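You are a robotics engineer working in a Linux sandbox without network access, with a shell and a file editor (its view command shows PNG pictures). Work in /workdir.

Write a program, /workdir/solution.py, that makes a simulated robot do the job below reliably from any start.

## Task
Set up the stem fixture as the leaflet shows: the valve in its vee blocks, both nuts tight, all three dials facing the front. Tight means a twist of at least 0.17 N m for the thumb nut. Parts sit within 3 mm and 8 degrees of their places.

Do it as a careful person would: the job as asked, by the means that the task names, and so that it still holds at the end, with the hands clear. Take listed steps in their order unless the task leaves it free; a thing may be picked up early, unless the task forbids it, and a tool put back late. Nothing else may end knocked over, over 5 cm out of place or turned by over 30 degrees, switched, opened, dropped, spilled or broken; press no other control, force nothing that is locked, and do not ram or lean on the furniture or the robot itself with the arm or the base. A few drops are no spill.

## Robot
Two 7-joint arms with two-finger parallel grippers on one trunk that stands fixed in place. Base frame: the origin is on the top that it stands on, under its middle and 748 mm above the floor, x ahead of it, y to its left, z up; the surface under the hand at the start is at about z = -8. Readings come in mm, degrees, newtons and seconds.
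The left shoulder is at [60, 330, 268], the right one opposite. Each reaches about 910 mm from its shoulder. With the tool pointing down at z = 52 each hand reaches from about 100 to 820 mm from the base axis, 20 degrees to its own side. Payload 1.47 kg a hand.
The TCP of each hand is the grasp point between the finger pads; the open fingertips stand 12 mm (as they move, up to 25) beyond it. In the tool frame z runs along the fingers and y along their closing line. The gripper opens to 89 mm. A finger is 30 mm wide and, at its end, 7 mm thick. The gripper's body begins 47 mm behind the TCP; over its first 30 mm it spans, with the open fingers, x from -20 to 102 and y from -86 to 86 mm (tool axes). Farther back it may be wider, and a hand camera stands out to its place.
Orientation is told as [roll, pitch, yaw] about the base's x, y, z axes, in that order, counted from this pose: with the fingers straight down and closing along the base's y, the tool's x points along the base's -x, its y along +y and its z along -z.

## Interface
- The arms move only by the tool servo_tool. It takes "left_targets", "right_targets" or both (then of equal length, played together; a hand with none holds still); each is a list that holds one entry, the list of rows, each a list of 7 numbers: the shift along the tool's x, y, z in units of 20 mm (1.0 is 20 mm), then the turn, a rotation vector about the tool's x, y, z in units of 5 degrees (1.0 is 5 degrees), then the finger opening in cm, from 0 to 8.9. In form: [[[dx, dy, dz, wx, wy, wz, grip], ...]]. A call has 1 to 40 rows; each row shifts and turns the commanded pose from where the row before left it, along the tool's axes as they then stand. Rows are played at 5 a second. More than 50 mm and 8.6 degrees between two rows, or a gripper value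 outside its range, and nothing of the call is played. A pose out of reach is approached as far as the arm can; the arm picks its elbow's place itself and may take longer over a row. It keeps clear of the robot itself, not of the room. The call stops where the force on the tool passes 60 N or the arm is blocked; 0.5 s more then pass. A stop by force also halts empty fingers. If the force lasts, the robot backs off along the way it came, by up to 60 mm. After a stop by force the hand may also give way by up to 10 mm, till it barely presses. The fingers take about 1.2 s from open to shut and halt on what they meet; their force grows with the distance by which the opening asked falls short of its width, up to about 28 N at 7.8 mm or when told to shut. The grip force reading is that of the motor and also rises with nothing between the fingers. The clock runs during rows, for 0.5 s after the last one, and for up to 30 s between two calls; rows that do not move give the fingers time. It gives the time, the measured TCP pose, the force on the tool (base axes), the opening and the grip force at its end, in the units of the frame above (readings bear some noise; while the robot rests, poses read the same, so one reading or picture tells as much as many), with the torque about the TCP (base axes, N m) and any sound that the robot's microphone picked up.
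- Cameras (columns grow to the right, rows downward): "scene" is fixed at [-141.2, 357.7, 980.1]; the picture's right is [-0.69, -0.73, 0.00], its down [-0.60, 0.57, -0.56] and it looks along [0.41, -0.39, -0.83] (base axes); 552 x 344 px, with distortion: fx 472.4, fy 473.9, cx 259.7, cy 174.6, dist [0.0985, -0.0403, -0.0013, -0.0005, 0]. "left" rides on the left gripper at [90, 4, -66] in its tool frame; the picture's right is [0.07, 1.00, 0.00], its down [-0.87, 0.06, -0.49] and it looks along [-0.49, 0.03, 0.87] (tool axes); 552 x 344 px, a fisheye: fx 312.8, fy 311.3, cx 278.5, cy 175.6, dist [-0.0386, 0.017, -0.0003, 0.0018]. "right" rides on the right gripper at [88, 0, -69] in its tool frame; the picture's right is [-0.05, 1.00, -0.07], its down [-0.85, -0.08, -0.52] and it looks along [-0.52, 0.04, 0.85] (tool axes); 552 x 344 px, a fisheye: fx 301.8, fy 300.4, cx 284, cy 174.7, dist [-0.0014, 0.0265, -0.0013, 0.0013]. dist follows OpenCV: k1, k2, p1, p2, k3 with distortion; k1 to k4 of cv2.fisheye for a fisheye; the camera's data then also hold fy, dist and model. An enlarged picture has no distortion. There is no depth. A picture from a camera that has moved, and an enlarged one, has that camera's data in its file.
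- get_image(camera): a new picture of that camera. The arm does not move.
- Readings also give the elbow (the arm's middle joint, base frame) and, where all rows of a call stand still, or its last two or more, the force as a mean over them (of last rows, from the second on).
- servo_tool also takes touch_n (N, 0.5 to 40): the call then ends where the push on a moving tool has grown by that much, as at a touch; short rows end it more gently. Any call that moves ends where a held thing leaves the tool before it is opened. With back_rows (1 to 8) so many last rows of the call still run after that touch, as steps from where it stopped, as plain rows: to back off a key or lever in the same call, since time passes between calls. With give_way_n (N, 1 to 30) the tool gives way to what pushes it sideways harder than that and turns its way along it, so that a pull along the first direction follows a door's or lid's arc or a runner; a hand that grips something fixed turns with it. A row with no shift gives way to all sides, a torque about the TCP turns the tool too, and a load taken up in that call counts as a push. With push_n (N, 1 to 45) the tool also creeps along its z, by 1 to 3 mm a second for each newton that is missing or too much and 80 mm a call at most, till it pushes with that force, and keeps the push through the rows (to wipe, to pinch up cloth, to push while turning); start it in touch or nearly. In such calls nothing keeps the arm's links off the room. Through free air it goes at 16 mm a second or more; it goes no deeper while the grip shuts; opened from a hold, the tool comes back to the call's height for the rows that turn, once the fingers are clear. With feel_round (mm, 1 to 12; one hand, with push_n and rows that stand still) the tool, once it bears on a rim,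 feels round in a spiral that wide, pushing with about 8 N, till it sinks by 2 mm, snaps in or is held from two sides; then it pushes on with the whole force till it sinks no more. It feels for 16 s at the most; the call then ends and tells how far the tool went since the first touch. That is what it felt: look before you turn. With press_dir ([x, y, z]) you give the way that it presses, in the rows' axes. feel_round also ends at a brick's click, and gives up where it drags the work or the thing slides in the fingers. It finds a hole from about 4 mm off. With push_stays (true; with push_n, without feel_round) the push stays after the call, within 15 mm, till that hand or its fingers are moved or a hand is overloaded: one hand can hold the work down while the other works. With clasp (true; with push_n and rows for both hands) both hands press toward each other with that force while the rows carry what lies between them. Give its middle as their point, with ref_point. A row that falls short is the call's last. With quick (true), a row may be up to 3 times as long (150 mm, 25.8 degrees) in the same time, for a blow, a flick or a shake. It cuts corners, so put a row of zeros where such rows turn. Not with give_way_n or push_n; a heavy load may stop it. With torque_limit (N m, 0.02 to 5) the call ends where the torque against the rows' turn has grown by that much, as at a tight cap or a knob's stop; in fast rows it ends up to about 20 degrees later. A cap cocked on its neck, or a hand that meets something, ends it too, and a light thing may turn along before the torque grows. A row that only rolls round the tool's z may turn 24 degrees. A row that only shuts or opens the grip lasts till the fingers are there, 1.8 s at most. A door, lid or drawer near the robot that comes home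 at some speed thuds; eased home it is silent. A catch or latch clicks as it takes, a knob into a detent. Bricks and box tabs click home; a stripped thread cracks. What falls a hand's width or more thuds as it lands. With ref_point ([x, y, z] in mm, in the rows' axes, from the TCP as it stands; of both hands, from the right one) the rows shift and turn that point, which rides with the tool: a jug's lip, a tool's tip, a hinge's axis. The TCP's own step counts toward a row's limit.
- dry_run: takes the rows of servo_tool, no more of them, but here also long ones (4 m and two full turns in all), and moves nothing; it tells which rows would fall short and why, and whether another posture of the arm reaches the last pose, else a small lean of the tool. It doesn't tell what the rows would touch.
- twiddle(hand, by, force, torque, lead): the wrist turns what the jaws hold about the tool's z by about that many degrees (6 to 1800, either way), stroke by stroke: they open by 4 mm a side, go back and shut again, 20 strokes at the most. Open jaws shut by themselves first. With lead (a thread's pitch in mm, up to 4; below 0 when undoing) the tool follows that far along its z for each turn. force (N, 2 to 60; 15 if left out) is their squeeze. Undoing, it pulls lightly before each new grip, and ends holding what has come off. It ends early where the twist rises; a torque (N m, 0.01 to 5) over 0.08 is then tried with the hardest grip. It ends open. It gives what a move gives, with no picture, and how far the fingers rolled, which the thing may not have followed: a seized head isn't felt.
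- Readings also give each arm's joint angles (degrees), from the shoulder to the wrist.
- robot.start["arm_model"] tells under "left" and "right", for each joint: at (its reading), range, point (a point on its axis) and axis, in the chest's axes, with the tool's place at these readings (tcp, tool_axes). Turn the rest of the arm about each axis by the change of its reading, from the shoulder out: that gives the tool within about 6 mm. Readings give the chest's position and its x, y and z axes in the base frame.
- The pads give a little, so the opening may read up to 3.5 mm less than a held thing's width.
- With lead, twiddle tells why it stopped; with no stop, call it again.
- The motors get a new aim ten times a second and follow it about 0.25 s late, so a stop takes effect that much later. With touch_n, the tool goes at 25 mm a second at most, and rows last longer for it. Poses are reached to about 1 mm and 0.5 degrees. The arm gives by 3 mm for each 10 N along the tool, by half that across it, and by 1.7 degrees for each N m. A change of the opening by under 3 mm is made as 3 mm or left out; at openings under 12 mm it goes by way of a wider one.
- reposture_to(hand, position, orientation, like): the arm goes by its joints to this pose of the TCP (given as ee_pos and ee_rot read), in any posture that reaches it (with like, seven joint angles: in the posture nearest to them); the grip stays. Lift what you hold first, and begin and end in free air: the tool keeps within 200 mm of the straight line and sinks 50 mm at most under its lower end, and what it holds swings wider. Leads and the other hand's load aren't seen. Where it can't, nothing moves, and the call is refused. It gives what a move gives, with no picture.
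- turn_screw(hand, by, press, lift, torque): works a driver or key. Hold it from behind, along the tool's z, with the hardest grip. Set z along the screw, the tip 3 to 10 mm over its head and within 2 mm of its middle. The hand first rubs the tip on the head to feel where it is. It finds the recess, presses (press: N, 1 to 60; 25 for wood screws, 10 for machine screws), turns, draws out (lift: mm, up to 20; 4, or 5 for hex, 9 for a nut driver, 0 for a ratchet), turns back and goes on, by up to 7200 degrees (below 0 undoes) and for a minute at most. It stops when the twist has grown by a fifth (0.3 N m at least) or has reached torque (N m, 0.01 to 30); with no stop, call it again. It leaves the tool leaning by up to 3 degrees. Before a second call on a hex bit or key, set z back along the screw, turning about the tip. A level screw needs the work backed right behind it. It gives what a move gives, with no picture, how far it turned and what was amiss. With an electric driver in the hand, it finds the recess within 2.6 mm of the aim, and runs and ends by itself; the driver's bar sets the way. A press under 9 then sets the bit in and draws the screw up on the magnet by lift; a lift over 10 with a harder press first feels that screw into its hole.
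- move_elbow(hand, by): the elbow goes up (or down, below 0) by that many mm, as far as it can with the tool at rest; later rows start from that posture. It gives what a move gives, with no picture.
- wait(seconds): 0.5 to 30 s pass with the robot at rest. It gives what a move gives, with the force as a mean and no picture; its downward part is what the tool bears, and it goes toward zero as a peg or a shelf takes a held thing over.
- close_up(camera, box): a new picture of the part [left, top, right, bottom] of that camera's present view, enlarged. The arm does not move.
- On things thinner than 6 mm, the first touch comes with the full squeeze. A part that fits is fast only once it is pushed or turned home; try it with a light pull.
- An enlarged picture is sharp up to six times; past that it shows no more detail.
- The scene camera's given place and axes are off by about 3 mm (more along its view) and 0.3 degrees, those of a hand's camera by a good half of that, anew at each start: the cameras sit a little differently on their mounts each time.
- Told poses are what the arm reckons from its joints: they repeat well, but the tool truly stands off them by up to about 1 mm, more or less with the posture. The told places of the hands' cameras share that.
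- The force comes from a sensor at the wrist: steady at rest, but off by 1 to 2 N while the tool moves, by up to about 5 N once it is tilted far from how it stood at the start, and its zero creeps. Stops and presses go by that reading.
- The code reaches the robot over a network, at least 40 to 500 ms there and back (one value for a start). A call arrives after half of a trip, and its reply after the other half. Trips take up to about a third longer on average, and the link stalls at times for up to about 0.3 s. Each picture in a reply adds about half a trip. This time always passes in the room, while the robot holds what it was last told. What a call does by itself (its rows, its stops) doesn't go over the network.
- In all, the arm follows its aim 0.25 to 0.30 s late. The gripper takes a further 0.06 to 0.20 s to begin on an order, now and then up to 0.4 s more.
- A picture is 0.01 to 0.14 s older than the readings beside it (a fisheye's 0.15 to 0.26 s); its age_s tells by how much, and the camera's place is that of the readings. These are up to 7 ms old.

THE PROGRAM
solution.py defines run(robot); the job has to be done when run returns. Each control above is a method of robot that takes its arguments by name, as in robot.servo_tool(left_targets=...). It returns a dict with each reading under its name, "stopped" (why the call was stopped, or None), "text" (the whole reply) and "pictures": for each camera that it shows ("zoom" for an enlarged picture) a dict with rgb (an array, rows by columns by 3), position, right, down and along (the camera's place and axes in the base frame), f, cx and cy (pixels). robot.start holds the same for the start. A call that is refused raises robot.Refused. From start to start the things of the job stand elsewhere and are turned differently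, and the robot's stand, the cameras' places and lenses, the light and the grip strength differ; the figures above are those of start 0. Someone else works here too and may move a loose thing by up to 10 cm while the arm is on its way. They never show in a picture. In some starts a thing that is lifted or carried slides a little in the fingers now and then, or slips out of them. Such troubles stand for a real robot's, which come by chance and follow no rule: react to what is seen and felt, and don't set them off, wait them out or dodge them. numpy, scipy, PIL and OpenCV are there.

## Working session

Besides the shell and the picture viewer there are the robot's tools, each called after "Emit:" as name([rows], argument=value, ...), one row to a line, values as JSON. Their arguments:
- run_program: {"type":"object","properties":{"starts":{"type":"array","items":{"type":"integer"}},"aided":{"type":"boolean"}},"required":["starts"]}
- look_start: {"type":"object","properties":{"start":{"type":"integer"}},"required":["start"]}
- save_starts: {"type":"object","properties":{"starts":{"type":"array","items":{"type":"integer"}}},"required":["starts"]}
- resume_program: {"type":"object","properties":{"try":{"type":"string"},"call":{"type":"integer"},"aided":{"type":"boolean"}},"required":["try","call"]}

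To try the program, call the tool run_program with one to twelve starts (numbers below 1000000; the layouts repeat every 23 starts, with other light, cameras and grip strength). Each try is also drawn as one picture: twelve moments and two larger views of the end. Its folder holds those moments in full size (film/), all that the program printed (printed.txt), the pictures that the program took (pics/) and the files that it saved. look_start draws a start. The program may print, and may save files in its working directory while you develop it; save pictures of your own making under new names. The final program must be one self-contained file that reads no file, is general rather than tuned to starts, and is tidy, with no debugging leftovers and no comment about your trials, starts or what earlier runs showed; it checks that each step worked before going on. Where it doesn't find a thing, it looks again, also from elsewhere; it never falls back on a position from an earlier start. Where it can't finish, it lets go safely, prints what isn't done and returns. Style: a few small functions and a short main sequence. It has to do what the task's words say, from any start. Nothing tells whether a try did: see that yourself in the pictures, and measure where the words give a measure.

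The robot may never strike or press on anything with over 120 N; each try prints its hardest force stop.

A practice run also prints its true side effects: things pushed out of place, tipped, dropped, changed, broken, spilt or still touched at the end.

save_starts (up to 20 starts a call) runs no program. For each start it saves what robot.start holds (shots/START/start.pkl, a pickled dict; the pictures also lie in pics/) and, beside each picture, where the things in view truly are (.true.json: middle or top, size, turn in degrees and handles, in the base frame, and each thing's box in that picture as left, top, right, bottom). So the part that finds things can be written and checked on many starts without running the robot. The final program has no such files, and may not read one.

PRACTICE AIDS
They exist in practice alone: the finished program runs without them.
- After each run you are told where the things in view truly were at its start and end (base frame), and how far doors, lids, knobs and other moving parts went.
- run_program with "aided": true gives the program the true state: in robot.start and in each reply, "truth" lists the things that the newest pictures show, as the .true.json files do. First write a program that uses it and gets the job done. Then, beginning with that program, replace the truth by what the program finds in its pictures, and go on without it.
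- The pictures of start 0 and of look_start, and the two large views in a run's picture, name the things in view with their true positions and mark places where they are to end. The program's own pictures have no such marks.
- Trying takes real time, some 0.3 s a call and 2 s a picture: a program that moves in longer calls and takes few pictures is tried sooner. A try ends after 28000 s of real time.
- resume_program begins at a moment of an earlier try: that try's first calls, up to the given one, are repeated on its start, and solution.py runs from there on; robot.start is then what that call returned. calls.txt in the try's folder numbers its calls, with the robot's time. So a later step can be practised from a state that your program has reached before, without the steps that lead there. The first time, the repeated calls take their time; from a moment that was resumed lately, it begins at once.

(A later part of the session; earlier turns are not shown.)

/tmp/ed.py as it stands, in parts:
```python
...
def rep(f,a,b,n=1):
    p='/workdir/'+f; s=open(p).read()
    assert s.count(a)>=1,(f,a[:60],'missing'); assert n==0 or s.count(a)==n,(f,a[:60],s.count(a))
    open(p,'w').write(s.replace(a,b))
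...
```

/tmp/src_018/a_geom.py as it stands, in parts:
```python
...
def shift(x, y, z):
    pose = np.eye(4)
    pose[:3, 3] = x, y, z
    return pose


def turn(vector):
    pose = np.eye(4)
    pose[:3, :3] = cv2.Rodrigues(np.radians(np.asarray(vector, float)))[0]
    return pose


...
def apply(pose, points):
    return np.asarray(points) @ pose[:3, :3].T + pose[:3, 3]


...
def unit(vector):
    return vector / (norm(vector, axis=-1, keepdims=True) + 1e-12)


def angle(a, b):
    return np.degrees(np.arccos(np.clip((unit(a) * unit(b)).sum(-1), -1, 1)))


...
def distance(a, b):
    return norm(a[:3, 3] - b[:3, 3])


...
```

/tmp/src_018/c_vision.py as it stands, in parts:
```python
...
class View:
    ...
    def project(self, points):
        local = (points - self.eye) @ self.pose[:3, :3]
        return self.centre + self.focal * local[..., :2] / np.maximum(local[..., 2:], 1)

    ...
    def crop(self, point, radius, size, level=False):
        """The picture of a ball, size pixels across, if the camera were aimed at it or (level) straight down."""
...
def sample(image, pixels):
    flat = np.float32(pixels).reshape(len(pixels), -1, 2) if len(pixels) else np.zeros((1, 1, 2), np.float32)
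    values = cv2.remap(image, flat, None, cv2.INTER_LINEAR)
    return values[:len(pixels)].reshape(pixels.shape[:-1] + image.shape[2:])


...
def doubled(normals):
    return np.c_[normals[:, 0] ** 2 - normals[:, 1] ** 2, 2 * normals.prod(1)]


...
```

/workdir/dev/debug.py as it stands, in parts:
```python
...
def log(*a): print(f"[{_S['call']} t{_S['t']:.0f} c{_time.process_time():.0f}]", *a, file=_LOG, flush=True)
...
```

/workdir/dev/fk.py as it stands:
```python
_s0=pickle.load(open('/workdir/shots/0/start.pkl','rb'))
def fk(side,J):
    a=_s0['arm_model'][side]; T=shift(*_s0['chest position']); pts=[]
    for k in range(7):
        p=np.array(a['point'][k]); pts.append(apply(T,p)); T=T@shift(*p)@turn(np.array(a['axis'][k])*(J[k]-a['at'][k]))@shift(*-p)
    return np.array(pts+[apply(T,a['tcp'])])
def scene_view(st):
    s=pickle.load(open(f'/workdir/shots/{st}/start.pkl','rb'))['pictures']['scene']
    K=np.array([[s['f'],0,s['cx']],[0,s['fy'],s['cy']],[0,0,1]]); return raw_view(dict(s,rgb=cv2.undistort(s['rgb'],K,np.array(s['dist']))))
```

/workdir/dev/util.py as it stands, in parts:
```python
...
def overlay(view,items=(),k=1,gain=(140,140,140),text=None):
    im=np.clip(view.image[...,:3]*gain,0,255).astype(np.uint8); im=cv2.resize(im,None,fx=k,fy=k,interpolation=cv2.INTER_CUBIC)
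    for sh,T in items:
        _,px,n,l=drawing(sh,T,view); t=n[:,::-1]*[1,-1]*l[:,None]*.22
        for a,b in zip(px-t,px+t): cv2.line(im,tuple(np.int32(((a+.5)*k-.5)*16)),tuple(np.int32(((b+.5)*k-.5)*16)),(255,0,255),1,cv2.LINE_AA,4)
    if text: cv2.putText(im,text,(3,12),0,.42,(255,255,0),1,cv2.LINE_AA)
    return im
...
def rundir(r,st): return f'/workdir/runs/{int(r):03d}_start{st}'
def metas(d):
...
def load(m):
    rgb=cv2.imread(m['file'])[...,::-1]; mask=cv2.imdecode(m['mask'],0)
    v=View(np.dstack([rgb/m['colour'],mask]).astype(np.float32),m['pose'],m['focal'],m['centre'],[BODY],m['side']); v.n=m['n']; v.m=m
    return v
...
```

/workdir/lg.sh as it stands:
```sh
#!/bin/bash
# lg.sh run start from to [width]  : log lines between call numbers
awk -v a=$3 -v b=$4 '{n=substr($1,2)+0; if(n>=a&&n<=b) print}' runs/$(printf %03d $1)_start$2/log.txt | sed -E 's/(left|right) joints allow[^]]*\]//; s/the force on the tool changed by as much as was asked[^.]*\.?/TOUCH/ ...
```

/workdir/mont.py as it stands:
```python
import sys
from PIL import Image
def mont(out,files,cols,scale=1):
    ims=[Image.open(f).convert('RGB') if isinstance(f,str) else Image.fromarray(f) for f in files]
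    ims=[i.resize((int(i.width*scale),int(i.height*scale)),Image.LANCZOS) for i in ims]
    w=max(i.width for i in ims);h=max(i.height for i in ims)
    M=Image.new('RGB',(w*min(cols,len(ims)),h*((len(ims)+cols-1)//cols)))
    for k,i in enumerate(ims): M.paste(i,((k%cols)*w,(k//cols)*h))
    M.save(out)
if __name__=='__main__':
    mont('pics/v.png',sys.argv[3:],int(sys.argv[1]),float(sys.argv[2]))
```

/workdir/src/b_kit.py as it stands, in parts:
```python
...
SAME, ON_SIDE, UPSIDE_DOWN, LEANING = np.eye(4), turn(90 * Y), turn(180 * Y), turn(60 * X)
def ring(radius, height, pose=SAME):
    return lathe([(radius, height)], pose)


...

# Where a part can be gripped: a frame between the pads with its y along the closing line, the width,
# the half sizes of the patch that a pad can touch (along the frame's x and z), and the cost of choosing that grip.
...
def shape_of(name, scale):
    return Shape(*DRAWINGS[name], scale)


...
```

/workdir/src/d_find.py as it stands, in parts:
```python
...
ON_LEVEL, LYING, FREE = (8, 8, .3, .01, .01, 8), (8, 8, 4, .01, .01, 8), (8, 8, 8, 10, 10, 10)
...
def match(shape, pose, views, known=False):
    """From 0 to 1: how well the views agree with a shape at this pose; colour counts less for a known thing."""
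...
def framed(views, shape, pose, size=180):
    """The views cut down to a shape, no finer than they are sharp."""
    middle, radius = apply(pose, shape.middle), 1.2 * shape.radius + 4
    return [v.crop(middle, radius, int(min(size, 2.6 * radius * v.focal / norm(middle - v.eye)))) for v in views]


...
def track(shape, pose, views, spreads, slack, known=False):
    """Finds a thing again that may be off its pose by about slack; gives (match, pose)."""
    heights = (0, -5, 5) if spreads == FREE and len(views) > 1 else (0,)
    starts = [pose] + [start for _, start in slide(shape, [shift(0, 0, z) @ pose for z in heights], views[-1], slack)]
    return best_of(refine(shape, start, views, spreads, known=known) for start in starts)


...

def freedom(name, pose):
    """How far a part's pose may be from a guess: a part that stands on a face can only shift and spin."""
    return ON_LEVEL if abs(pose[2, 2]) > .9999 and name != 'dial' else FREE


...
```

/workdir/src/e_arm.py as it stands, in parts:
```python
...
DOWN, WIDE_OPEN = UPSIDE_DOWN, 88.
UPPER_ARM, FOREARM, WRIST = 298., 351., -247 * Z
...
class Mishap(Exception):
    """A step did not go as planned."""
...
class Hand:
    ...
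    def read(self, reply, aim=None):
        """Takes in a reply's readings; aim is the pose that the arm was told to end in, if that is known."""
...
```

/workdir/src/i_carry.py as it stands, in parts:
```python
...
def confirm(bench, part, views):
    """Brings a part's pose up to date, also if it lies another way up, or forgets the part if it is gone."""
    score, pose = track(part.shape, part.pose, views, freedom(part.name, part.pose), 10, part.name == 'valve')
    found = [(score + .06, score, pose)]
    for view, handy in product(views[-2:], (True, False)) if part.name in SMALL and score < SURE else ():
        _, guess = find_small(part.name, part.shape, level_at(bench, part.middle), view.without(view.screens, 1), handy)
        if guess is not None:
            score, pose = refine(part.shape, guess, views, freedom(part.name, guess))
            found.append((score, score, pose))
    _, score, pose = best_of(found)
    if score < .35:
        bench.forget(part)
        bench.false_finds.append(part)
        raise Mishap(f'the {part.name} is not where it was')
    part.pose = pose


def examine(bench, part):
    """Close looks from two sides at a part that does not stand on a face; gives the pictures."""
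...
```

```bash
cd /workdir && ./lg.sh 21 11 890 1210 230 | grep -E 'MISHAP|confirm|plan_shove|touch_n|refine in_hand|plan_move.*-> \[[0-9]' | awk '!s[substr($0,1,22)]++' | head -40; ./lg.sh 21 11 802 808 330 | grep dry
```

```text
[895] . l 19 {'touch_n': 4} [903.1 125.8 116.3] [-1 42 164] F [-0.5 -0.8 4.3] w 0.0 the left forearm leant on something, up to 62 N hardest press of base, trunk or arm so far: 61 N @5 the arm was blocked (forearm on something outs
[920] confirm [dial(893.3 159.2 3.3|x155 z85/65) [v136 v137]] -> None cpu 2.6
[928] confirm [dial(893.4 159.0 3.3|x154 z84/65) [v138 v139]] -> None cpu 2.9
[928] plan_shove [dial(893.4 159.0 3.3|x154 z84/65)] -> [47.59 dial(893.4 159.0 3.3|x154 z84/65) left 0 (925.4 152.4 27.8|x15 z130/15) (845.5 155.3 27.8|x15 z130/15)]
[929] plan_shove [dial(893.4 159.0 3.3|x154 z84/65)] -> [48.78 dial(893.4 159.0 3.3|x154 z84/65) left 0 (895.8 124.5 28.3|x-15 z140/-15) (830.9 126.9 28.3|x-15 z140/-15)]
[936] . l 16 {'touch_n': 4} [893.8 124.6 33.7] [0 40 165] F [-0.9 -0.4 -0.6] w 0.0 left hand out of reach, approached as far as the arm can: row 16 (row 16: the arm is stretched; short by 5.0 mm and 0.0 degrees) hardest press of b
[937] . l 16 {'touch_n': 6} [830.8 127.3 27.1] [0 40 165] F [-1. -0.4 -0.7] w 0.0 hardest press of base, trunk or arm so far: 61 N
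[953] plan_move [dial(883.4 160.2 6.1|x115 z88/25) <(48, 4, 4)> [0.00 0.00 0.00 0.00 0.00 0.00]] -> [13.75 dial(883.4 160.2 6.1|x115 z88/25) left 7.30 (844.8 141.9 28.9|x-155 z148/26) (272.4 -21.4 29.7|x-60 z150/120)] cpu 1.4
[964] confirm [dial(884.7 160.0 2.2|x115 z83/25) [v148 v149]] -> None cpu 2.1
[964] plan_move [dial(884.7 160.0 2.2|x115 z83/25) <(48, 4, 4)> [0.00 0.00 0.00 0.00 0.00 0.00]] -> [21.20 dial(884.7 160.0 2.2|x115 z83/25) left 36.98 (880.1 159.4 30.8|x-6 z151/-2) (274.3 -7.6 34.4|x-60 z157/-60)] cpu 1.3
[965] plan_move [dial(884.7 160.0 2.2|x115 z83/25) <(48, 4, 4)> [0.00 0.00 0.00 0.00 0.00 0.00]] -> [24.00 dial(884.7 160.0 2.2|x115 z83/25) left 36.98 (880.1 159.4 30.8|x-6 z151/-2) (274.3 -7.6 34.4|x-60 z157/-60)] cpu 1.3
[966] plan_move [dial(884.7 160.0 2.2|x115 z83/25) <(48, 4, 4)> [0.00 0.00 0.00 0.00 0.00 0.00]] -> [26.80 dial(884.7 160.0 2.2|x115 z83/25) left 36.98 (880.1 159.4 30.8|x-6 z151/-2) (274.3 -7.6 34.4|x-60 z157/-60)] cpu 1.3
[967] plan_move [dial(884.7 160.0 2.2|x115 z83/25) <(48, 4, 4)> [0.00 0.00 0.00 0.00 0.00 0.00]] -> [29.60 dial(884.7 160.0 2.2|x115 z83/25) left 36.98 (880.1 159.4 30.8|x-6 z151/-2) (274.3 -7.6 34.4|x-60 z157/-60)] cpu 1.4
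[968] plan_move [dial(884.7 160.0 2.2|x115 z83/25) <(48, 4, 4)> [0.00 0.00 0.00 0.00 0.00 0.00]] -> [32.40 dial(884.7 160.0 2.2|x115 z83/25) left 36.98 (880.1 159.4 30.8|x-6 z151/-2) (274.3 -7.6 34.4|x-60 z157/-60)] cpu 1.5
[969] plan_move [dial(884.7 160.0 2.2|x115 z83/25) <(48, 4, 4)> [0.00 0.00 0.00 0.00 0.00 0.00]] -> [35.20 dial(884.7 160.0 2.2|x115 z83/25) left 36.98 (880.1 159.4 30.8|x-6 z151/-2) (274.3 -7.6 34.4|x-60 z157/-60)] cpu 1.2
[970] plan_move [dial(884.7 160.0 2.2|x115 z83/25) <(48, 4, 4)> [0.00 0.00 0.00 0.00 0.00 0.00]] -> [38.00 dial(884.7 160.0 2.2|x115 z83/25) left 36.98 (880.1 159.4 30.8|x-6 z151/-2) (274.3 -7.6 34.4|x-60 z157/-60)] cpu 1.3
[971] plan_move [dial(884.7 160.0 2.2|x115 z83/25) <(48, 4, 4)> [0.00 0.00 0.00 0.00 0.00 0.00]] -> [40.80 dial(884.7 160.0 2.2|x115 z83/25) left 36.98 (880.1 159.4 30.8|x-6 z151/-2) (274.3 -7.6 34.4|x-60 z157/-60)] cpu 1.3
[972] plan_move [dial(884.7 160.0 2.2|x115 z83/25) <(48, 4, 4)> [0.00 0.00 0.00 0.00 0.00 0.00]] -> [43.60 dial(884.7 160.0 2.2|x115 z83/25) left 36.98 (880.1 159.4 30.8|x-6 z151/-2) (274.3 -7.6 34.4|x-60 z157/-60)] cpu 1.3
[973] plan_move [dial(884.7 160.0 2.2|x115 z83/25) <(48, 4, 4)> [0.00 0.00 0.00 0.00 0.00 0.00]] -> [46.40 dial(884.7 160.0 2.2|x115 z83/25) left 36.98 (880.1 159.4 30.8|x-6 z151/-2) (274.3 -7.6 34.4|x-60 z157/-60)] cpu 1.5
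[974] plan_move [dial(884.7 160.0 2.2|x115 z83/25) <(48, 4, 4)> [0.00 0.00 0.00 0.00 0.00 0.00]] -> [49.20 dial(884.7 160.0 2.2|x115 z83/25) left 36.98 (880.1 159.4 30.8|x-6 z151/-2) (274.3 -7.6 34.4|x-60 z157/-60)] cpu 1.5
[975] plan_move [dial(884.7 160.0 2.2|x115 z83/25) <(48, 4, 4)> [0.00 0.00 0.00 0.00 0.00 0.00]] -> [52.00 dial(884.7 160.0 2.2|x115 z83/25) left 36.98 (880.1 159.4 30.8|x-6 z151/-2) (274.3 -7.6 34.4|x-60 z157/-60)] cpu 1.5
[976] plan_shove [dial(884.7 160.0 2.2|x115 z83/25)] -> [37.48 dial(884.7 160.0 2.2|x115 z83/25) left 0 (856.4 131.8 28.3|x15 z140/15) (803.5 146.9 28.3|x15 z140/15)]
[982] . l 14 {'touch_n': 4} [856.8 131.6 27.9] [0 40 -165] F [-0.7 0. -0.4] w 0.0 hardest press of base, trunk or arm so far: 61 N
[983] . l 14 {'touch_n': 6} [803.5 146.1 27.7] [0 40 -165] F [-0.9 -0.2 -0.3] w 0.0 hardest press of base, trunk or arm so far: 61 N
[998] plan_move [dial(881.1 162.4 6.0|x96 z90/6) <(48, 4, 4)> [0.00 0.00 0.00 0.00 0.00 0.00]] -> [16.89 dial(881.1 162.4 6.0|x96 z90/6) left 36.98 (873.1 157.1 30.3|x37 z136/35) (259.9 -9.8 29.6|x-30 z135/-30)] cpu 1.7
[1011] confirm [dial(881.3 162.4 5.1|x98 z92/8) [v160 v161]] -> None cpu 2.4
[1011] plan_move [dial(881.3 162.4 5.1|x98 z92/8) <(48, 4, 4)> [0.00 0.00 0.00 0.00 0.00 0.00]] -> [15.75 dial(881.3 162.4 5.1|x98 z92/8) left 7.30 (837.6 154.8 30.1|x-174 z144/12) (273.9 -24.2 29.2|x-60 z142/120)] cpu 1.5
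[1028] confirm [dial(881.3 162.3 5.4|x98 z91/8) [v160 v161 v162]] -> None cpu 2.9
[1031] . l 12 {'touch_n': 4} [838. 154.7 30.3] [3 -36 6] F [-0.8 0.1 -0.1] w 16.3 hardest press of base, trunk or arm so far: 61 N
[1042] refine in_hand 0.22 shift [-0.1 -0.1 0.4] turn [0.2 0. 0.1]
[1042] MISHAP the dial sits askew in the fingers
[1050] . l 15 {'touch_n': 3} [837.7 155.1 30.2] [3 -36 6] F [-1.5 -0.1 0.4] w 7.0 hardest press of base, trunk or arm so far: 61 N @15 TOUCH
[1074] plan_move [dial(880.5 162.7 7.2|x99 z87/8) <(48, 4, 4)> [0.00 0.00 0.00 0.00 0.00 0.00]] -> [17.25 dial(880.5 162.7 7.2|x99 z87/8) left 7.30 (838.2 154.4 29.3|x-174 z147/16) (284.7 -0.0 29.7|x-0 z150/180)] cpu 1.6
[1085] confirm [dial(881.0 162.6 5.1|x98 z92/8) [v173 v174]] -> None cpu 2.4
[1085] plan_move [dial(881.0 162.6 5.1|x98 z92/8) <(48, 4, 4)> [0.00 0.00 0.00 0.00 0.00 0.00]] -> [15.72 dial(881.0 162.6 5.1|x98 z92/8) left 7.30 (837.2 155.1 30.0|x-174 z144/12) (287.9 -0.0 29.2|x-0 z142/180)] cpu 1.6
[1098] confirm [dial(881.0 162.5 5.5|x98 z92/8) [v173 v174 v175]] -> None cpu 2.5
[1101] . l 12 {'touch_n': 4} [837.6 154.9 31.3] [3 -36 7] F [-0.8 0.2 0.6] w 16.3 hardest press of base, trunk or arm so far: 61 N
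[1116] refine in_hand 0.19 shift [0.1 -0. 0.1] turn [-0. 0.1 -0.1]
[1116] MISHAP the dial sits askew in the fingers
[1130] . l 15 {'touch_n': 3} [838. 155.7 30.8] [3 -36 6] F [-0.5 0.1 1.6] w 7.0 hardest press of base, trunk or arm so far: 61 N
[803] dry left hand would fall short: row 9 (row 9: the arm is stretched; short by 12.0 mm and 0.0 degrees; no clear posture reaches the last pose from here)
[805] dry left hand would fall short: row 8, 9, 10 (row 8: the arm is stretched; short by 21.0 mm and 3.0 degrees; no clear posture reaches the last pose from here)
[807] dry left hand would fall short: row 9 (row 9: the arm is stretched; short by 12.0 mm and 0.0 degrees; no clear posture reaches the last pose from here)
```

```bash
cd /workdir && python3 - <<'E'
exec(open('/workdir/dev/util.py').read())
ms=metas(rundir(21,11))
sel=[m for m in ms if m['call']>890 and 'deliver' in m['caller']]
print([(m['n'],m['call'],round(m['width'],1)) for m in sel])
ims=[overlay(load(ms[109]).crop(ms[109]['point'],65,340),gain=(110,143,115),text='109')]+[overlay(load(m).crop(apply(m['tool'],10*Z),60,340),gain=(110,143,115),text=str(m['n'])) for m in sel[:7]]
mont('pics/v.png',ims,4,1)
E
```

```text
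[(163, 1042, 7.0), (176, 1116, 7.0), (189, 1201, 7.0), (202, 1279, 7.0), (214, 1348, 7.0), (227, 1432, 7.0), (240, 1508, 7.0), (245, 1547, 36.3)]
```

View /workdir/pics/v.png

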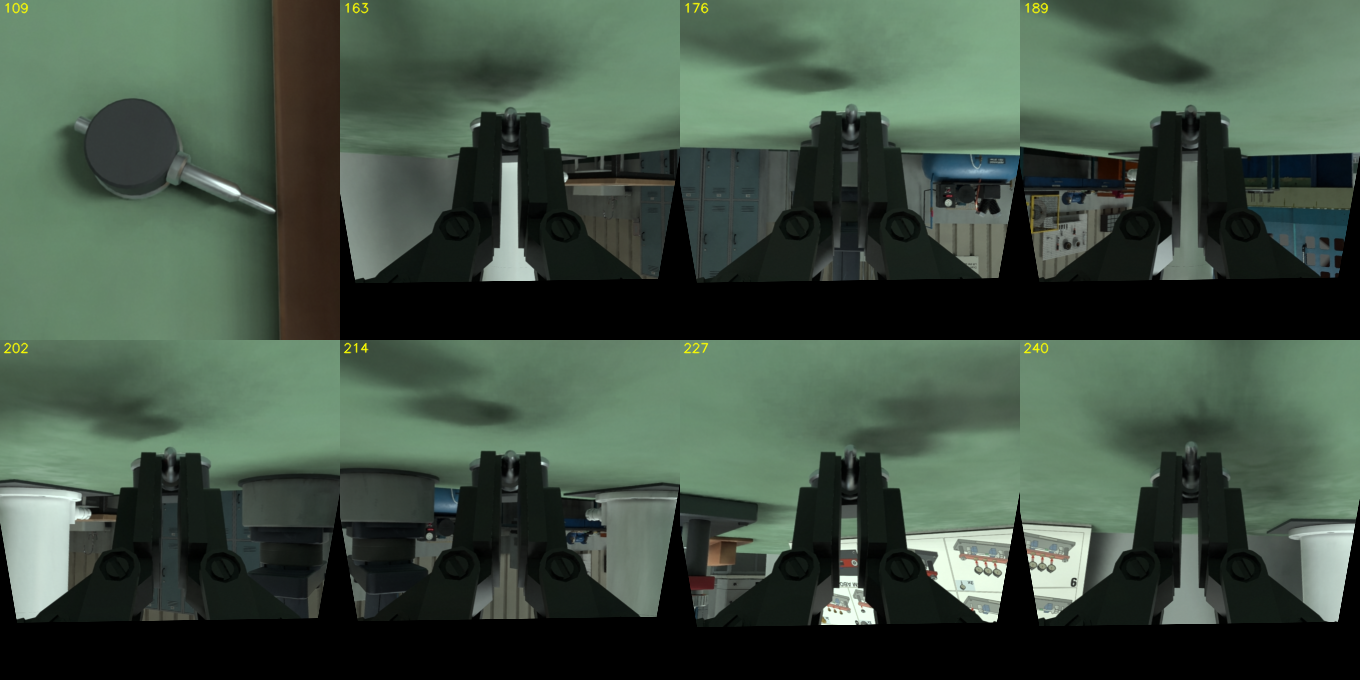

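```bash
cd /workdir && sed -n 1,95p src/a_geom.py | grep -E "^def |^[A-Z]|^from|^import"; cat > t2.py <<'E'
exec(open('/workdir/dev/util.py').read())
R={'nut':(6.5,9.5),'end stop':(2,6.5)}
def stat(name,shape,pose,view,scale):
    cut=framed([view],shape,pose,110)[0]; top=shape.corners[:,2].max()
    rings=np.array([ring(r*scale,top,pose) for r in np.linspace(*R[name],10)])
    s=norm(sample(cut.slopes,cut.project(rings)),axis=2).max(0)
    return np.median(s)
out=[]
for d in sorted(glob.glob('runs/0*_start*')):
    if not os.path.exists(d+'/views.pkl') or int(d[5:8])<10: continue
    try: ms=metas(d)
    except Exception: continue
    for m in ms:
        if 'file' not in m or not ('last_look' in m['caller'] or 'lay_aside' in m['caller'] or 'check_seat' in m['caller']): continue
        th=[t for t in m['things'] if t[0] in R and norm(t[1][:3,3]-m['point'])<3 and abs(t[1][2,2])>.99]
        if not th: continue
        name,T,_=th[0]; sh=shape_of(name,m['scale']); v=load(m)
        if T[2,2]<0: T=T@UPSIDE_DOWN
        sc,T=track(sh,T,[v],ON_LEVEL,10)
        tr=sorted(m['truth'] or [],key=lambda t:norm(t['centre']-m['point']))[:1]
        tilt=tr[0]['tilt'] if tr and norm(tr[0]['centre']-m['point'])<12 else -1
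        out.append((name,'seat' if 'check_seat' in m['caller'] else 'table',round(float(stat(name,sh,T,v,m['scale'])),3),round(float(sc),2),tilt,d[5:],m['n']))
for name in R:
  for w in ('table','seat'):
    o=sorted([r for r in out if r[:2]==(name,w)],key=lambda r:-r[2]); print(name,w,len(o),np.percentile([r[2] for r in o],[10,50,90])*1000)
    for r in o[:7]: print('  ',r[2:])
E
time python3 t2.py
```

```text
Lengths are in mm and angles in degrees; a pose is a 4 x 4 matrix in the base frame.
from contextlib import suppress
from copy import copy
from dataclasses import dataclass
from functools import cached_property, lru_cache
from itertools import product
import cv2
import numpy as np
from numpy.lib.stride_tricks import sliding_window_view
from numpy.linalg import inv, norm
from scipy.spatial import ConvexHull
from scipy.spatial.transform import Rotation
X, Y, Z = np.eye(3)
def shift(x, y, z):
def turn(vector):
def nudge(step):
def moved_to(pose, point):
def apply(pose, points):
def apply_each(poses, point):
def rotation_vector(pose):
def unit(vector):
def angle(a, b):
def bearing(vector):
def distance(a, b):
def swing(a, b):
def spins(count, span=360):
def box(xs, ys, zs):
def lathe(profile, pose=np.eye(4), sides=32):
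def surface_samples(hull, pitch):
nut table 85 [ 3.  7. 12.]
   (0.11, 0.49, -1, '021_start34', 80)
   (0.043, 0.48, 0, '019_start3', 86)
   (0.028, 0.48, 0, '018_start17', 67)
   (0.015, 0.61, 0, '018_start17', 62)
   (0.015, 0.57, 0, '021_start24', 100)
   (0.014, 0.55, 0, '018_start14', 144)
   (0.013, 0.64, 0, '011_start0', 76)
nut seat 157 [ 2.   7.  10.4]
   (0.229, 0.49, 180, '021_start34', 84)
   (0.123, 0.39, 180, '021_start34', 82)
   (0.096, 0.42, 180, '021_start34', 83)
   (0.041, 0.35, 0, '016_start6', 148)
   (0.018, 0.51, 0, '016_start10', 78)
   (0.013, 0.56, 0, '016_start10', 80)
   (0.013, 0.5, 0, '021_start23', 66)
end stop table 97 [ 4.6  9.  13. ]
   (0.026, 0.65, 0, '018_start20', 47)
   (0.022, 0.67, 0, '019_start32', 41)
   (0.02, 0.62, 0, '016_start10', 55)
   (0.018, 0.69, 0, '018_start17', 45)
   (0.017, 0.57, 0, '011_start2', 56)
   (0.017, 0.66, 0, '018_start16', 60)
   (0.014, 0.6, 0, '021_start35', 53)
end stop seat 78 [ 5.  15.  59.1]
   (0.238, 0.53, 0, '016_start4', 85)
   (0.227, 0.46, 0, '018_start17', 47)
   (0.217, 0.45, 0, '016_start3', 249)
   (0.196, 0.49, 0, '021_start27', 46)
   (0.153, 0.64, 0, '011_start0', 50)
   (0.13, 0.57, 0, '019_start32', 40)
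   (0.095, 0.47, 0, '021_start37', 49)
real	0m33.379s
user	0m32.445s
sys	0m0.735s
```

```bash
cd /workdir && python3 - <<'E'
exec(open('/workdir/dev/util.py').read())
ims=[]
for r,s,n in ((19,3,86),(18,17,67),(16,6,148),(18,20,47),(16,4,85),(18,17,47),(21,27,46),(19,32,40)):
    m=metas(rundir(r,s))[n]; ims.append(overlay(load(m).crop(m['point'],30,260),gain=(110,143,115),text=f'{r}/{s}/{n}'))
mont('pics/v.png',ims,4,1)
E
```

```text
(no output)
```

View /workdir/pics/v.png

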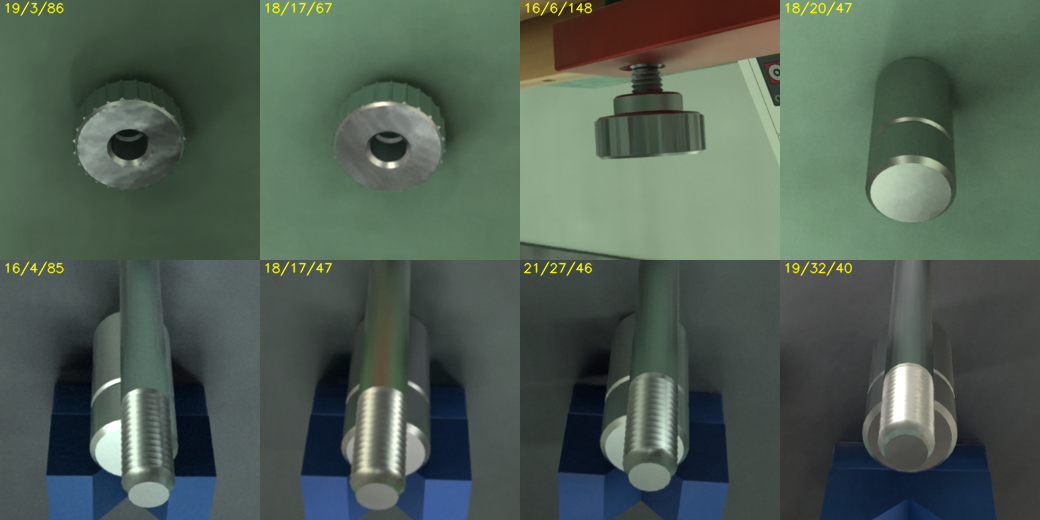

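```bash
cd /workdir && cp -r src /tmp/src_021 && cat dev/ed.py && python3 - <<'E'
exec(open('/workdir/dev/ed.py').read())
rep('b_kit',"""# Where a part can be gripped:""","""# The radii between which a part's top face is plain only if the part stands upright.
PLAIN_TOPS = {'nut': (6.5, 9.5), 'end stop': (2, 6.5)}

# Where a part can be gripped:""")
rep('d_find',"""def freedom(name, pose):""",'''def way_up(shape, pose, view, radii):
    """The pose of a standing part: upside down if its top shows a rim between these radii, and else upright."""
    _, pose = track(shape, pose if pose[2, 2] > 0 else pose @ UPSIDE_DOWN, [view], ON_LEVEL, 5)
    cut = framed([view], shape, pose, 110)[0]
    pixels = cut.project(np.array([ring(radius, shape.corners[:, 2].max(), pose) for radius in np.linspace(*radii, 10)]))
    rim = (sample(cut.slopes, pixels) * doubled(unit(pixels[-1] - pixels[0]))).sum(2).max(0)
    return pose if np.median(rim) < .055 else track(shape, pose @ UPSIDE_DOWN, [view], ON_LEVEL, 5)[1]


def freedom(name, pose):''')
rep('i_carry',"""        raise Mishap(f'the {part.name} is not where it was')
    part.pose = pose
""","""        raise Mishap(f'the {part.name} is not where it was')
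    if part.name in PLAIN_TOPS and freedom(part.name, pose) == ON_LEVEL:
        pose = way_up(part.shape, pose, views[-1], np.multiply(PLAIN_TOPS[part.name], bench.scale))
    part.pose = pose
""")
E
cat > t2.py <<'E'
exec(open('/workdir/dev/util.py').read())
out=[]
_med=np.median
def med(x,*a): 
    r=_med(x,*a); globals()['last']=r; return r
np.median=med
for d in sorted(glob.glob('runs/0*_start*')):
    if not os.path.exists(d+'/views.pkl') or int(d[5:8])<10: continue
    try: ms=metas(d)
    except Exception: continue
    for m in ms:
        if 'file' not in m or not ('last_look' in m['caller'] or 'lay_aside' in m['caller'] or ('check_seat' in m['caller'] and '021_start34' in d and m['n']>80)): continue
        th=[t for t in m['things'] if t[0] in PLAIN_TOPS and norm(t[1][:3,3]-m['point'])<3 and abs(t[1][2,2])>.99]
        if not th: continue
        name,T,_=th[0]; sh=shape_of(name,m['scale']); v=load(m)
        sc,T=track(sh,T,[v],ON_LEVEL,10)
        if sc<.35: continue
        T2=way_up(sh,T,v,np.multiply(PLAIN_TOPS[name],m['scale']))
        out.append((name,round(float(last),3),round(float(sc),2),round(T2[2,2]),round(float(distance(T,T2)),1),d[5:],m['n']))
for name in PLAIN_TOPS:
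    o=sorted([r for r in out if r[0]==name],key=lambda r:-r[1]); print(name,len(o),max(r[4] for r in o if r[3]>0))
    for r in o[:7]: print('  ',r[1:])
E
python3 t2.py
```

```text
import sys
def rep(f,a,b,n=1):
    p='/workdir/'+f; s=open(p).read()
    assert s.count(a)>=1,(f,a[:60],'missing'); assert n==0 or s.count(a)==n,(f,a[:60],s.count(a))
    open(p,'w').write(s.replace(a,b))
def repdef(f,name,new):
    """replace a top-level def or method by name"""
    import re
    p='/workdir/'+f; L=open(p).read().split('\n')
    i=[k for k,l in enumerate(L) if re.match(r'\s*(def|class) '+name+r'\b',l)]; assert len(i)==1,(f,name,i); i=i[0]
    ind=len(L[i])-len(L[i].lstrip()); j=i+1
    while j<len(L) and (not L[j].strip() or len(L[j])-len(L[j].lstrip())>ind): j+=1
    if new:
        while not L[j-1].strip(): j-=1
    open(p,'w').write('\n'.join(L[:i]+(new.strip('\n').split('\n') if new else [])+L[j:]))Traceback (most recent call last):
  File "<stdin>", line 2, in <module>
  File "<string>", line 3, in rep
FileNotFoundError: [Errno 2] No such file or directory: '/workdir/b_kit'
Traceback (most recent call last):
  File "/workdir/t2.py", line 13, in <module>
    th=[t for t in m['things'] if t[0] in PLAIN_TOPS and norm(t[1][:3,3]-m['point'])<3 and abs(t[1][2,2])>.99]
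                                          ^^^^^^^^^^
NameError: name 'PLAIN_TOPS' is not defined. Did you mean: 'PLATE_TOP'?
```

```bash
cd /workdir && sed -i "s#p='/workdir/'+f#p='/workdir/'+(f if '.' in f else 'src/'+f+'.py')#" dev/ed.py && python3 - <<'E'
exec(open('/workdir/dev/ed.py').read())
rep('b_kit',"""# Where a part can be gripped:""","""# The radii between which a part's top face is plain only if the part stands upright.
PLAIN_TOPS = {'nut': (6.5, 9.5), 'end stop': (2, 6.5)}

# Where a part can be gripped:""")
rep('d_find',"""def freedom(name, pose):""",'''def way_up(shape, pose, view, radii):
    """The pose of a standing part: upside down if its top shows a rim between these radii, and else upright."""
    _, pose = track(shape, pose if pose[2, 2] > 0 else pose @ UPSIDE_DOWN, [view], ON_LEVEL, 5)
    cut = framed([view], shape, pose, 110)[0]
    pixels = cut.project(np.array([ring(radius, shape.corners[:, 2].max(), pose) for radius in np.linspace(*radii, 10)]))
    rim = (sample(cut.slopes, pixels) * doubled(unit(pixels[-1] - pixels[0]))).sum(2).max(0)
    return pose if np.median(rim) < .055 else track(shape, pose @ UPSIDE_DOWN, [view], ON_LEVEL, 5)[1]


def freedom(name, pose):''')
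rep('i_carry',"""        raise Mishap(f'the {part.name} is not where it was')
    part.pose = pose
""","""        raise Mishap(f'the {part.name} is not where it was')
    if part.name in PLAIN_TOPS and freedom(part.name, pose) == ON_LEVEL:
        pose = way_up(part.shape, pose, views[-1], np.multiply(PLAIN_TOPS[part.name], bench.scale))
    part.pose = pose
""")
E
python3 t2.py
```

```text
nut 87 0.4
   (0.188, 0.49, -1, 3.5, '021_start34', 84)
   (0.098, 0.39, -1, 3.2, '021_start34', 82)
   (0.087, 0.49, -1, 3.3, '021_start34', 80)
   (0.066, 0.42, -1, 3.3, '021_start34', 83)
   (0.021, 0.48, 1, 0.2, '019_start3', 86)
   (0.01, 0.57, 1, 0.3, '021_start24', 100)
   (0.009, 0.48, 1, 0.2, '018_start17', 67)
end stop 96 0.2
   (0.011, 0.55, 1, 0.1, '011_start1', 107)
   (0.01, 0.57, 1, 0.1, '011_start1', 101)
   (0.01, 0.56, 1, 0.1, '011_start1', 104)
   (0.01, 0.57, 1, 0.0, '011_start1', 110)
   (0.01, 0.69, 1, 0.1, '018_start17', 45)
   (0.01, 0.67, 1, 0.1, '019_start32', 41)
   (0.009, 0.65, 1, 0.1, '018_start20', 47)
```

```bash
cd /workdir && cat > t1.py <<'E'
exec(open('/workdir/dev/util.py').read()); exec(open('/workdir/dev/fk.py').read())
import re
def rows_of(d):
    for l in open(d+'/log.txt'):
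        m=re.match(r'\[(\d+) .*?\]\s+\. ([lr]) \S+ (?:\{.*?\})?\s*\[(.*?)\] \[(.*?)\] F .* J \[(.*?)\](.*)',l)
        if not m: continue
        pos,rot,J=(np.array(m[k].split(),float) for k in (3,4,5))
        T=shift(*pos)@turn(Rotation.from_euler('xyz',rot,degrees=True).as_rotvec(degrees=True))@DOWN
        yield int(m[1]),'left' if m[2]=='l' else 'right',T,J,m[6]
if __name__=='__main__':
  E=[]
  for d in sorted(glob.glob('runs/021_start*')):
    for c,side,T,J,txt in list(rows_of(d))[::3]:
        p=fk(side,J); sh=p[1]; axis=apply(T,WRIST); aside=unit(np.cross(Z,axis-sh))
        w=axis+76*unit(np.cross(aside,T[:3,2])); w0=axis-76*np.cross(aside,Z)
        E.append((angle(T[:3,2],-Z),norm(w-p[5]),norm(w0-p[5]),norm(p[5]-sh),norm(w-sh),'stretched' in txt))
  E=np.array(E)
  for a,b in ((0,5),(5,25),(25,40),(40,70)):
    e=E[(E[:,0]>=a)&(E[:,0]<b)]; print(a,b,len(e),np.percentile(e[:,1],[50,90,99]),np.percentile(e[:,2],[50,90,99]))
  print(E[np.argsort(-E[:,3])[:12]])
  print(fk('left',[45,0,0,90,0,0,0]))
E
python3 t1.py;  J=1 ./lg.sh 21 24 738 746 330 | grep -vE 'refine| err | pic |track|small'
```

```text
0 5 787 [10.2  29.02 58.14] [10.36 29.02 58.14]
5 25 340 [12.75 33.81 64.35] [23.03 36.35 64.65]
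25 40 213 [25.   50.46 99.82] [42.52 55.12 90.69]
40 70 97 [ 32.34 108.97 143.34] [ 64.12  98.39 133.08]
[[ 40.52   4.77  56.51 648.77 648.42   0.  ]
 [ 41.06   7.62  59.52 646.38 646.18   0.  ]
 [ 41.01   4.49  56.43 645.76 645.23   0.  ]
 [ 40.52   4.81  54.1  645.29 644.49   0.  ]
 [ 40.     9.63  54.13 645.19 644.38   0.  ]
 [ 41.06   6.64  58.61 644.01 643.63   0.  ]
 [ 41.01   3.    55.77 643.91 643.06   0.  ]
 [ 41.06   8.73  60.09 639.96 639.65   0.  ]
 [  1.     8.93   9.49 628.23 629.48   0.  ]
 [ 28.15  24.56  32.83 628.14 628.66   0.  ]
 [ 29.25  24.13  31.53 626.7  624.4    0.  ]
 [ 29.14  26.77  36.66 626.7  625.65   0.  ]]
[[  60.1   329.9   268.  ]
 [  60.1   329.9   268.  ]
 [  60.13  329.88  561.07]
 [  97.27  292.74  561.03]
 [ 339.4    50.65  638.53]
 [ 339.4    50.65  638.53]
 [ 408.05  -17.99  714.6 ]
 [ 513.96 -123.93  714.66]]
[738] . r 7 [407.8 240.3 73.3] [7 40 -115] F [1. 0.4 -0.2] w 88.1 J [67 37 -14 114 -25 -12 23] 
[740] confirm [dial(412.3 244.5 -0.4|x-28 z89/-119) [v136 v137 v138]] -> None cpu 2.8
[741] . r 1 [407.6 240.1 73.1] [7 40 -115] F [1.3 0.5 -0.4] w 46.3 J [67 37 -14 114 -25 -12 23] 
[742] . r 1 [399.8 242.2 68.8] [11 43 -111] F [1.1 0.7 -0.3] w 46.3 J [78 40 -24 116 -21 -19 23] 
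[743] . r 12 {'touch_n': 4} [412.4 249.2 47.6] [12 46 -110] F [1.2 0.5 -0.4] w 46.3 J [77 46 -24 112 -18 -24 22] the right wrist leant on something, up to 68 N hardest press of base, trunk or arm so far: 67 N @12 the arm was blocked (hand on something outside); the commanded pose is now the measured one
[744] . r 1 [412.5 249.2 47.6] [12 46 -110] F [1. 0.6 -0.4] w 46.3 J [77 46 -24 112 -18 -24 23] hardest press of base, trunk or arm so far: 67 N
[745] . r 5 [404.7 252.3 101.4] [12 46 -110] F [1. 0.5 -0.4] w 46.3 J [78 37 -24 115 -20 -18 22] hardest press of base, trunk or arm so far: 67 N
[746] . r 1 [404.9 252.6 101.5] [12 46 -110] F [1. 0.6 -0.4] w 88.3 J [78 37 -24 115 -20 -18 22] hardest press of base, trunk or arm so far: 67 N
[746] MISHAP the fingers did not get hold of the dial
[746] plan_move [dial(412.3 244.5 -0.4|x-28 z89/-119) <(24, 4, 4)> <(24,)>] -> [6.19 dial(412.3 244.5 -0.4|x-28 z89/-119) left 37.46 (406.2 240.7 24.7|x67 z143/51) (299.5 -49.1 107.2|x-65 z128/115)]
[746] plan_move [dial(412.3 244.5 -0.4|x-28 z89/-119) <(24, 4, 4)> <(24,)>] -> [6.19 dial(412.3 244.5 -0.4|x-28 z89/-119) left 37.46 (406.2 240.7 24.7|x67 z143/51) (299.5 -49.1 107.2|x-65 z128/115)]
[746] free_spot [dial(412.3 244.5 -0.4|x-28 z89/-119)] -> [360. 260. -10.2]
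[746] plan_move [dial(412.3 244.5 -0.4|x-28 z89/-119) <(48, 4, 4)> [0.00 0.00 0.00 0.00 0.00 0.00]] -> [1.90 dial(412.3 244.5 -0.4|x-28 z89/-119) left 37.46 (409.8 246.4 21.1|x-119 z172/-36) (377.4 260.0 20.3|x-0 z180/-153)]
[746] plan_move [dial(377.4 260.0 -1.3|x90 z90/-0) <(24, 4, 4)> <(24,)>] -> [8.40 dial(377.4 260.0 -1.3|x90 z90/-0) left 37.46 (378.3 260.0 20.3|x180 z150/-180) (292.6 -47.5 101.3|x-80 z120/100)]
```

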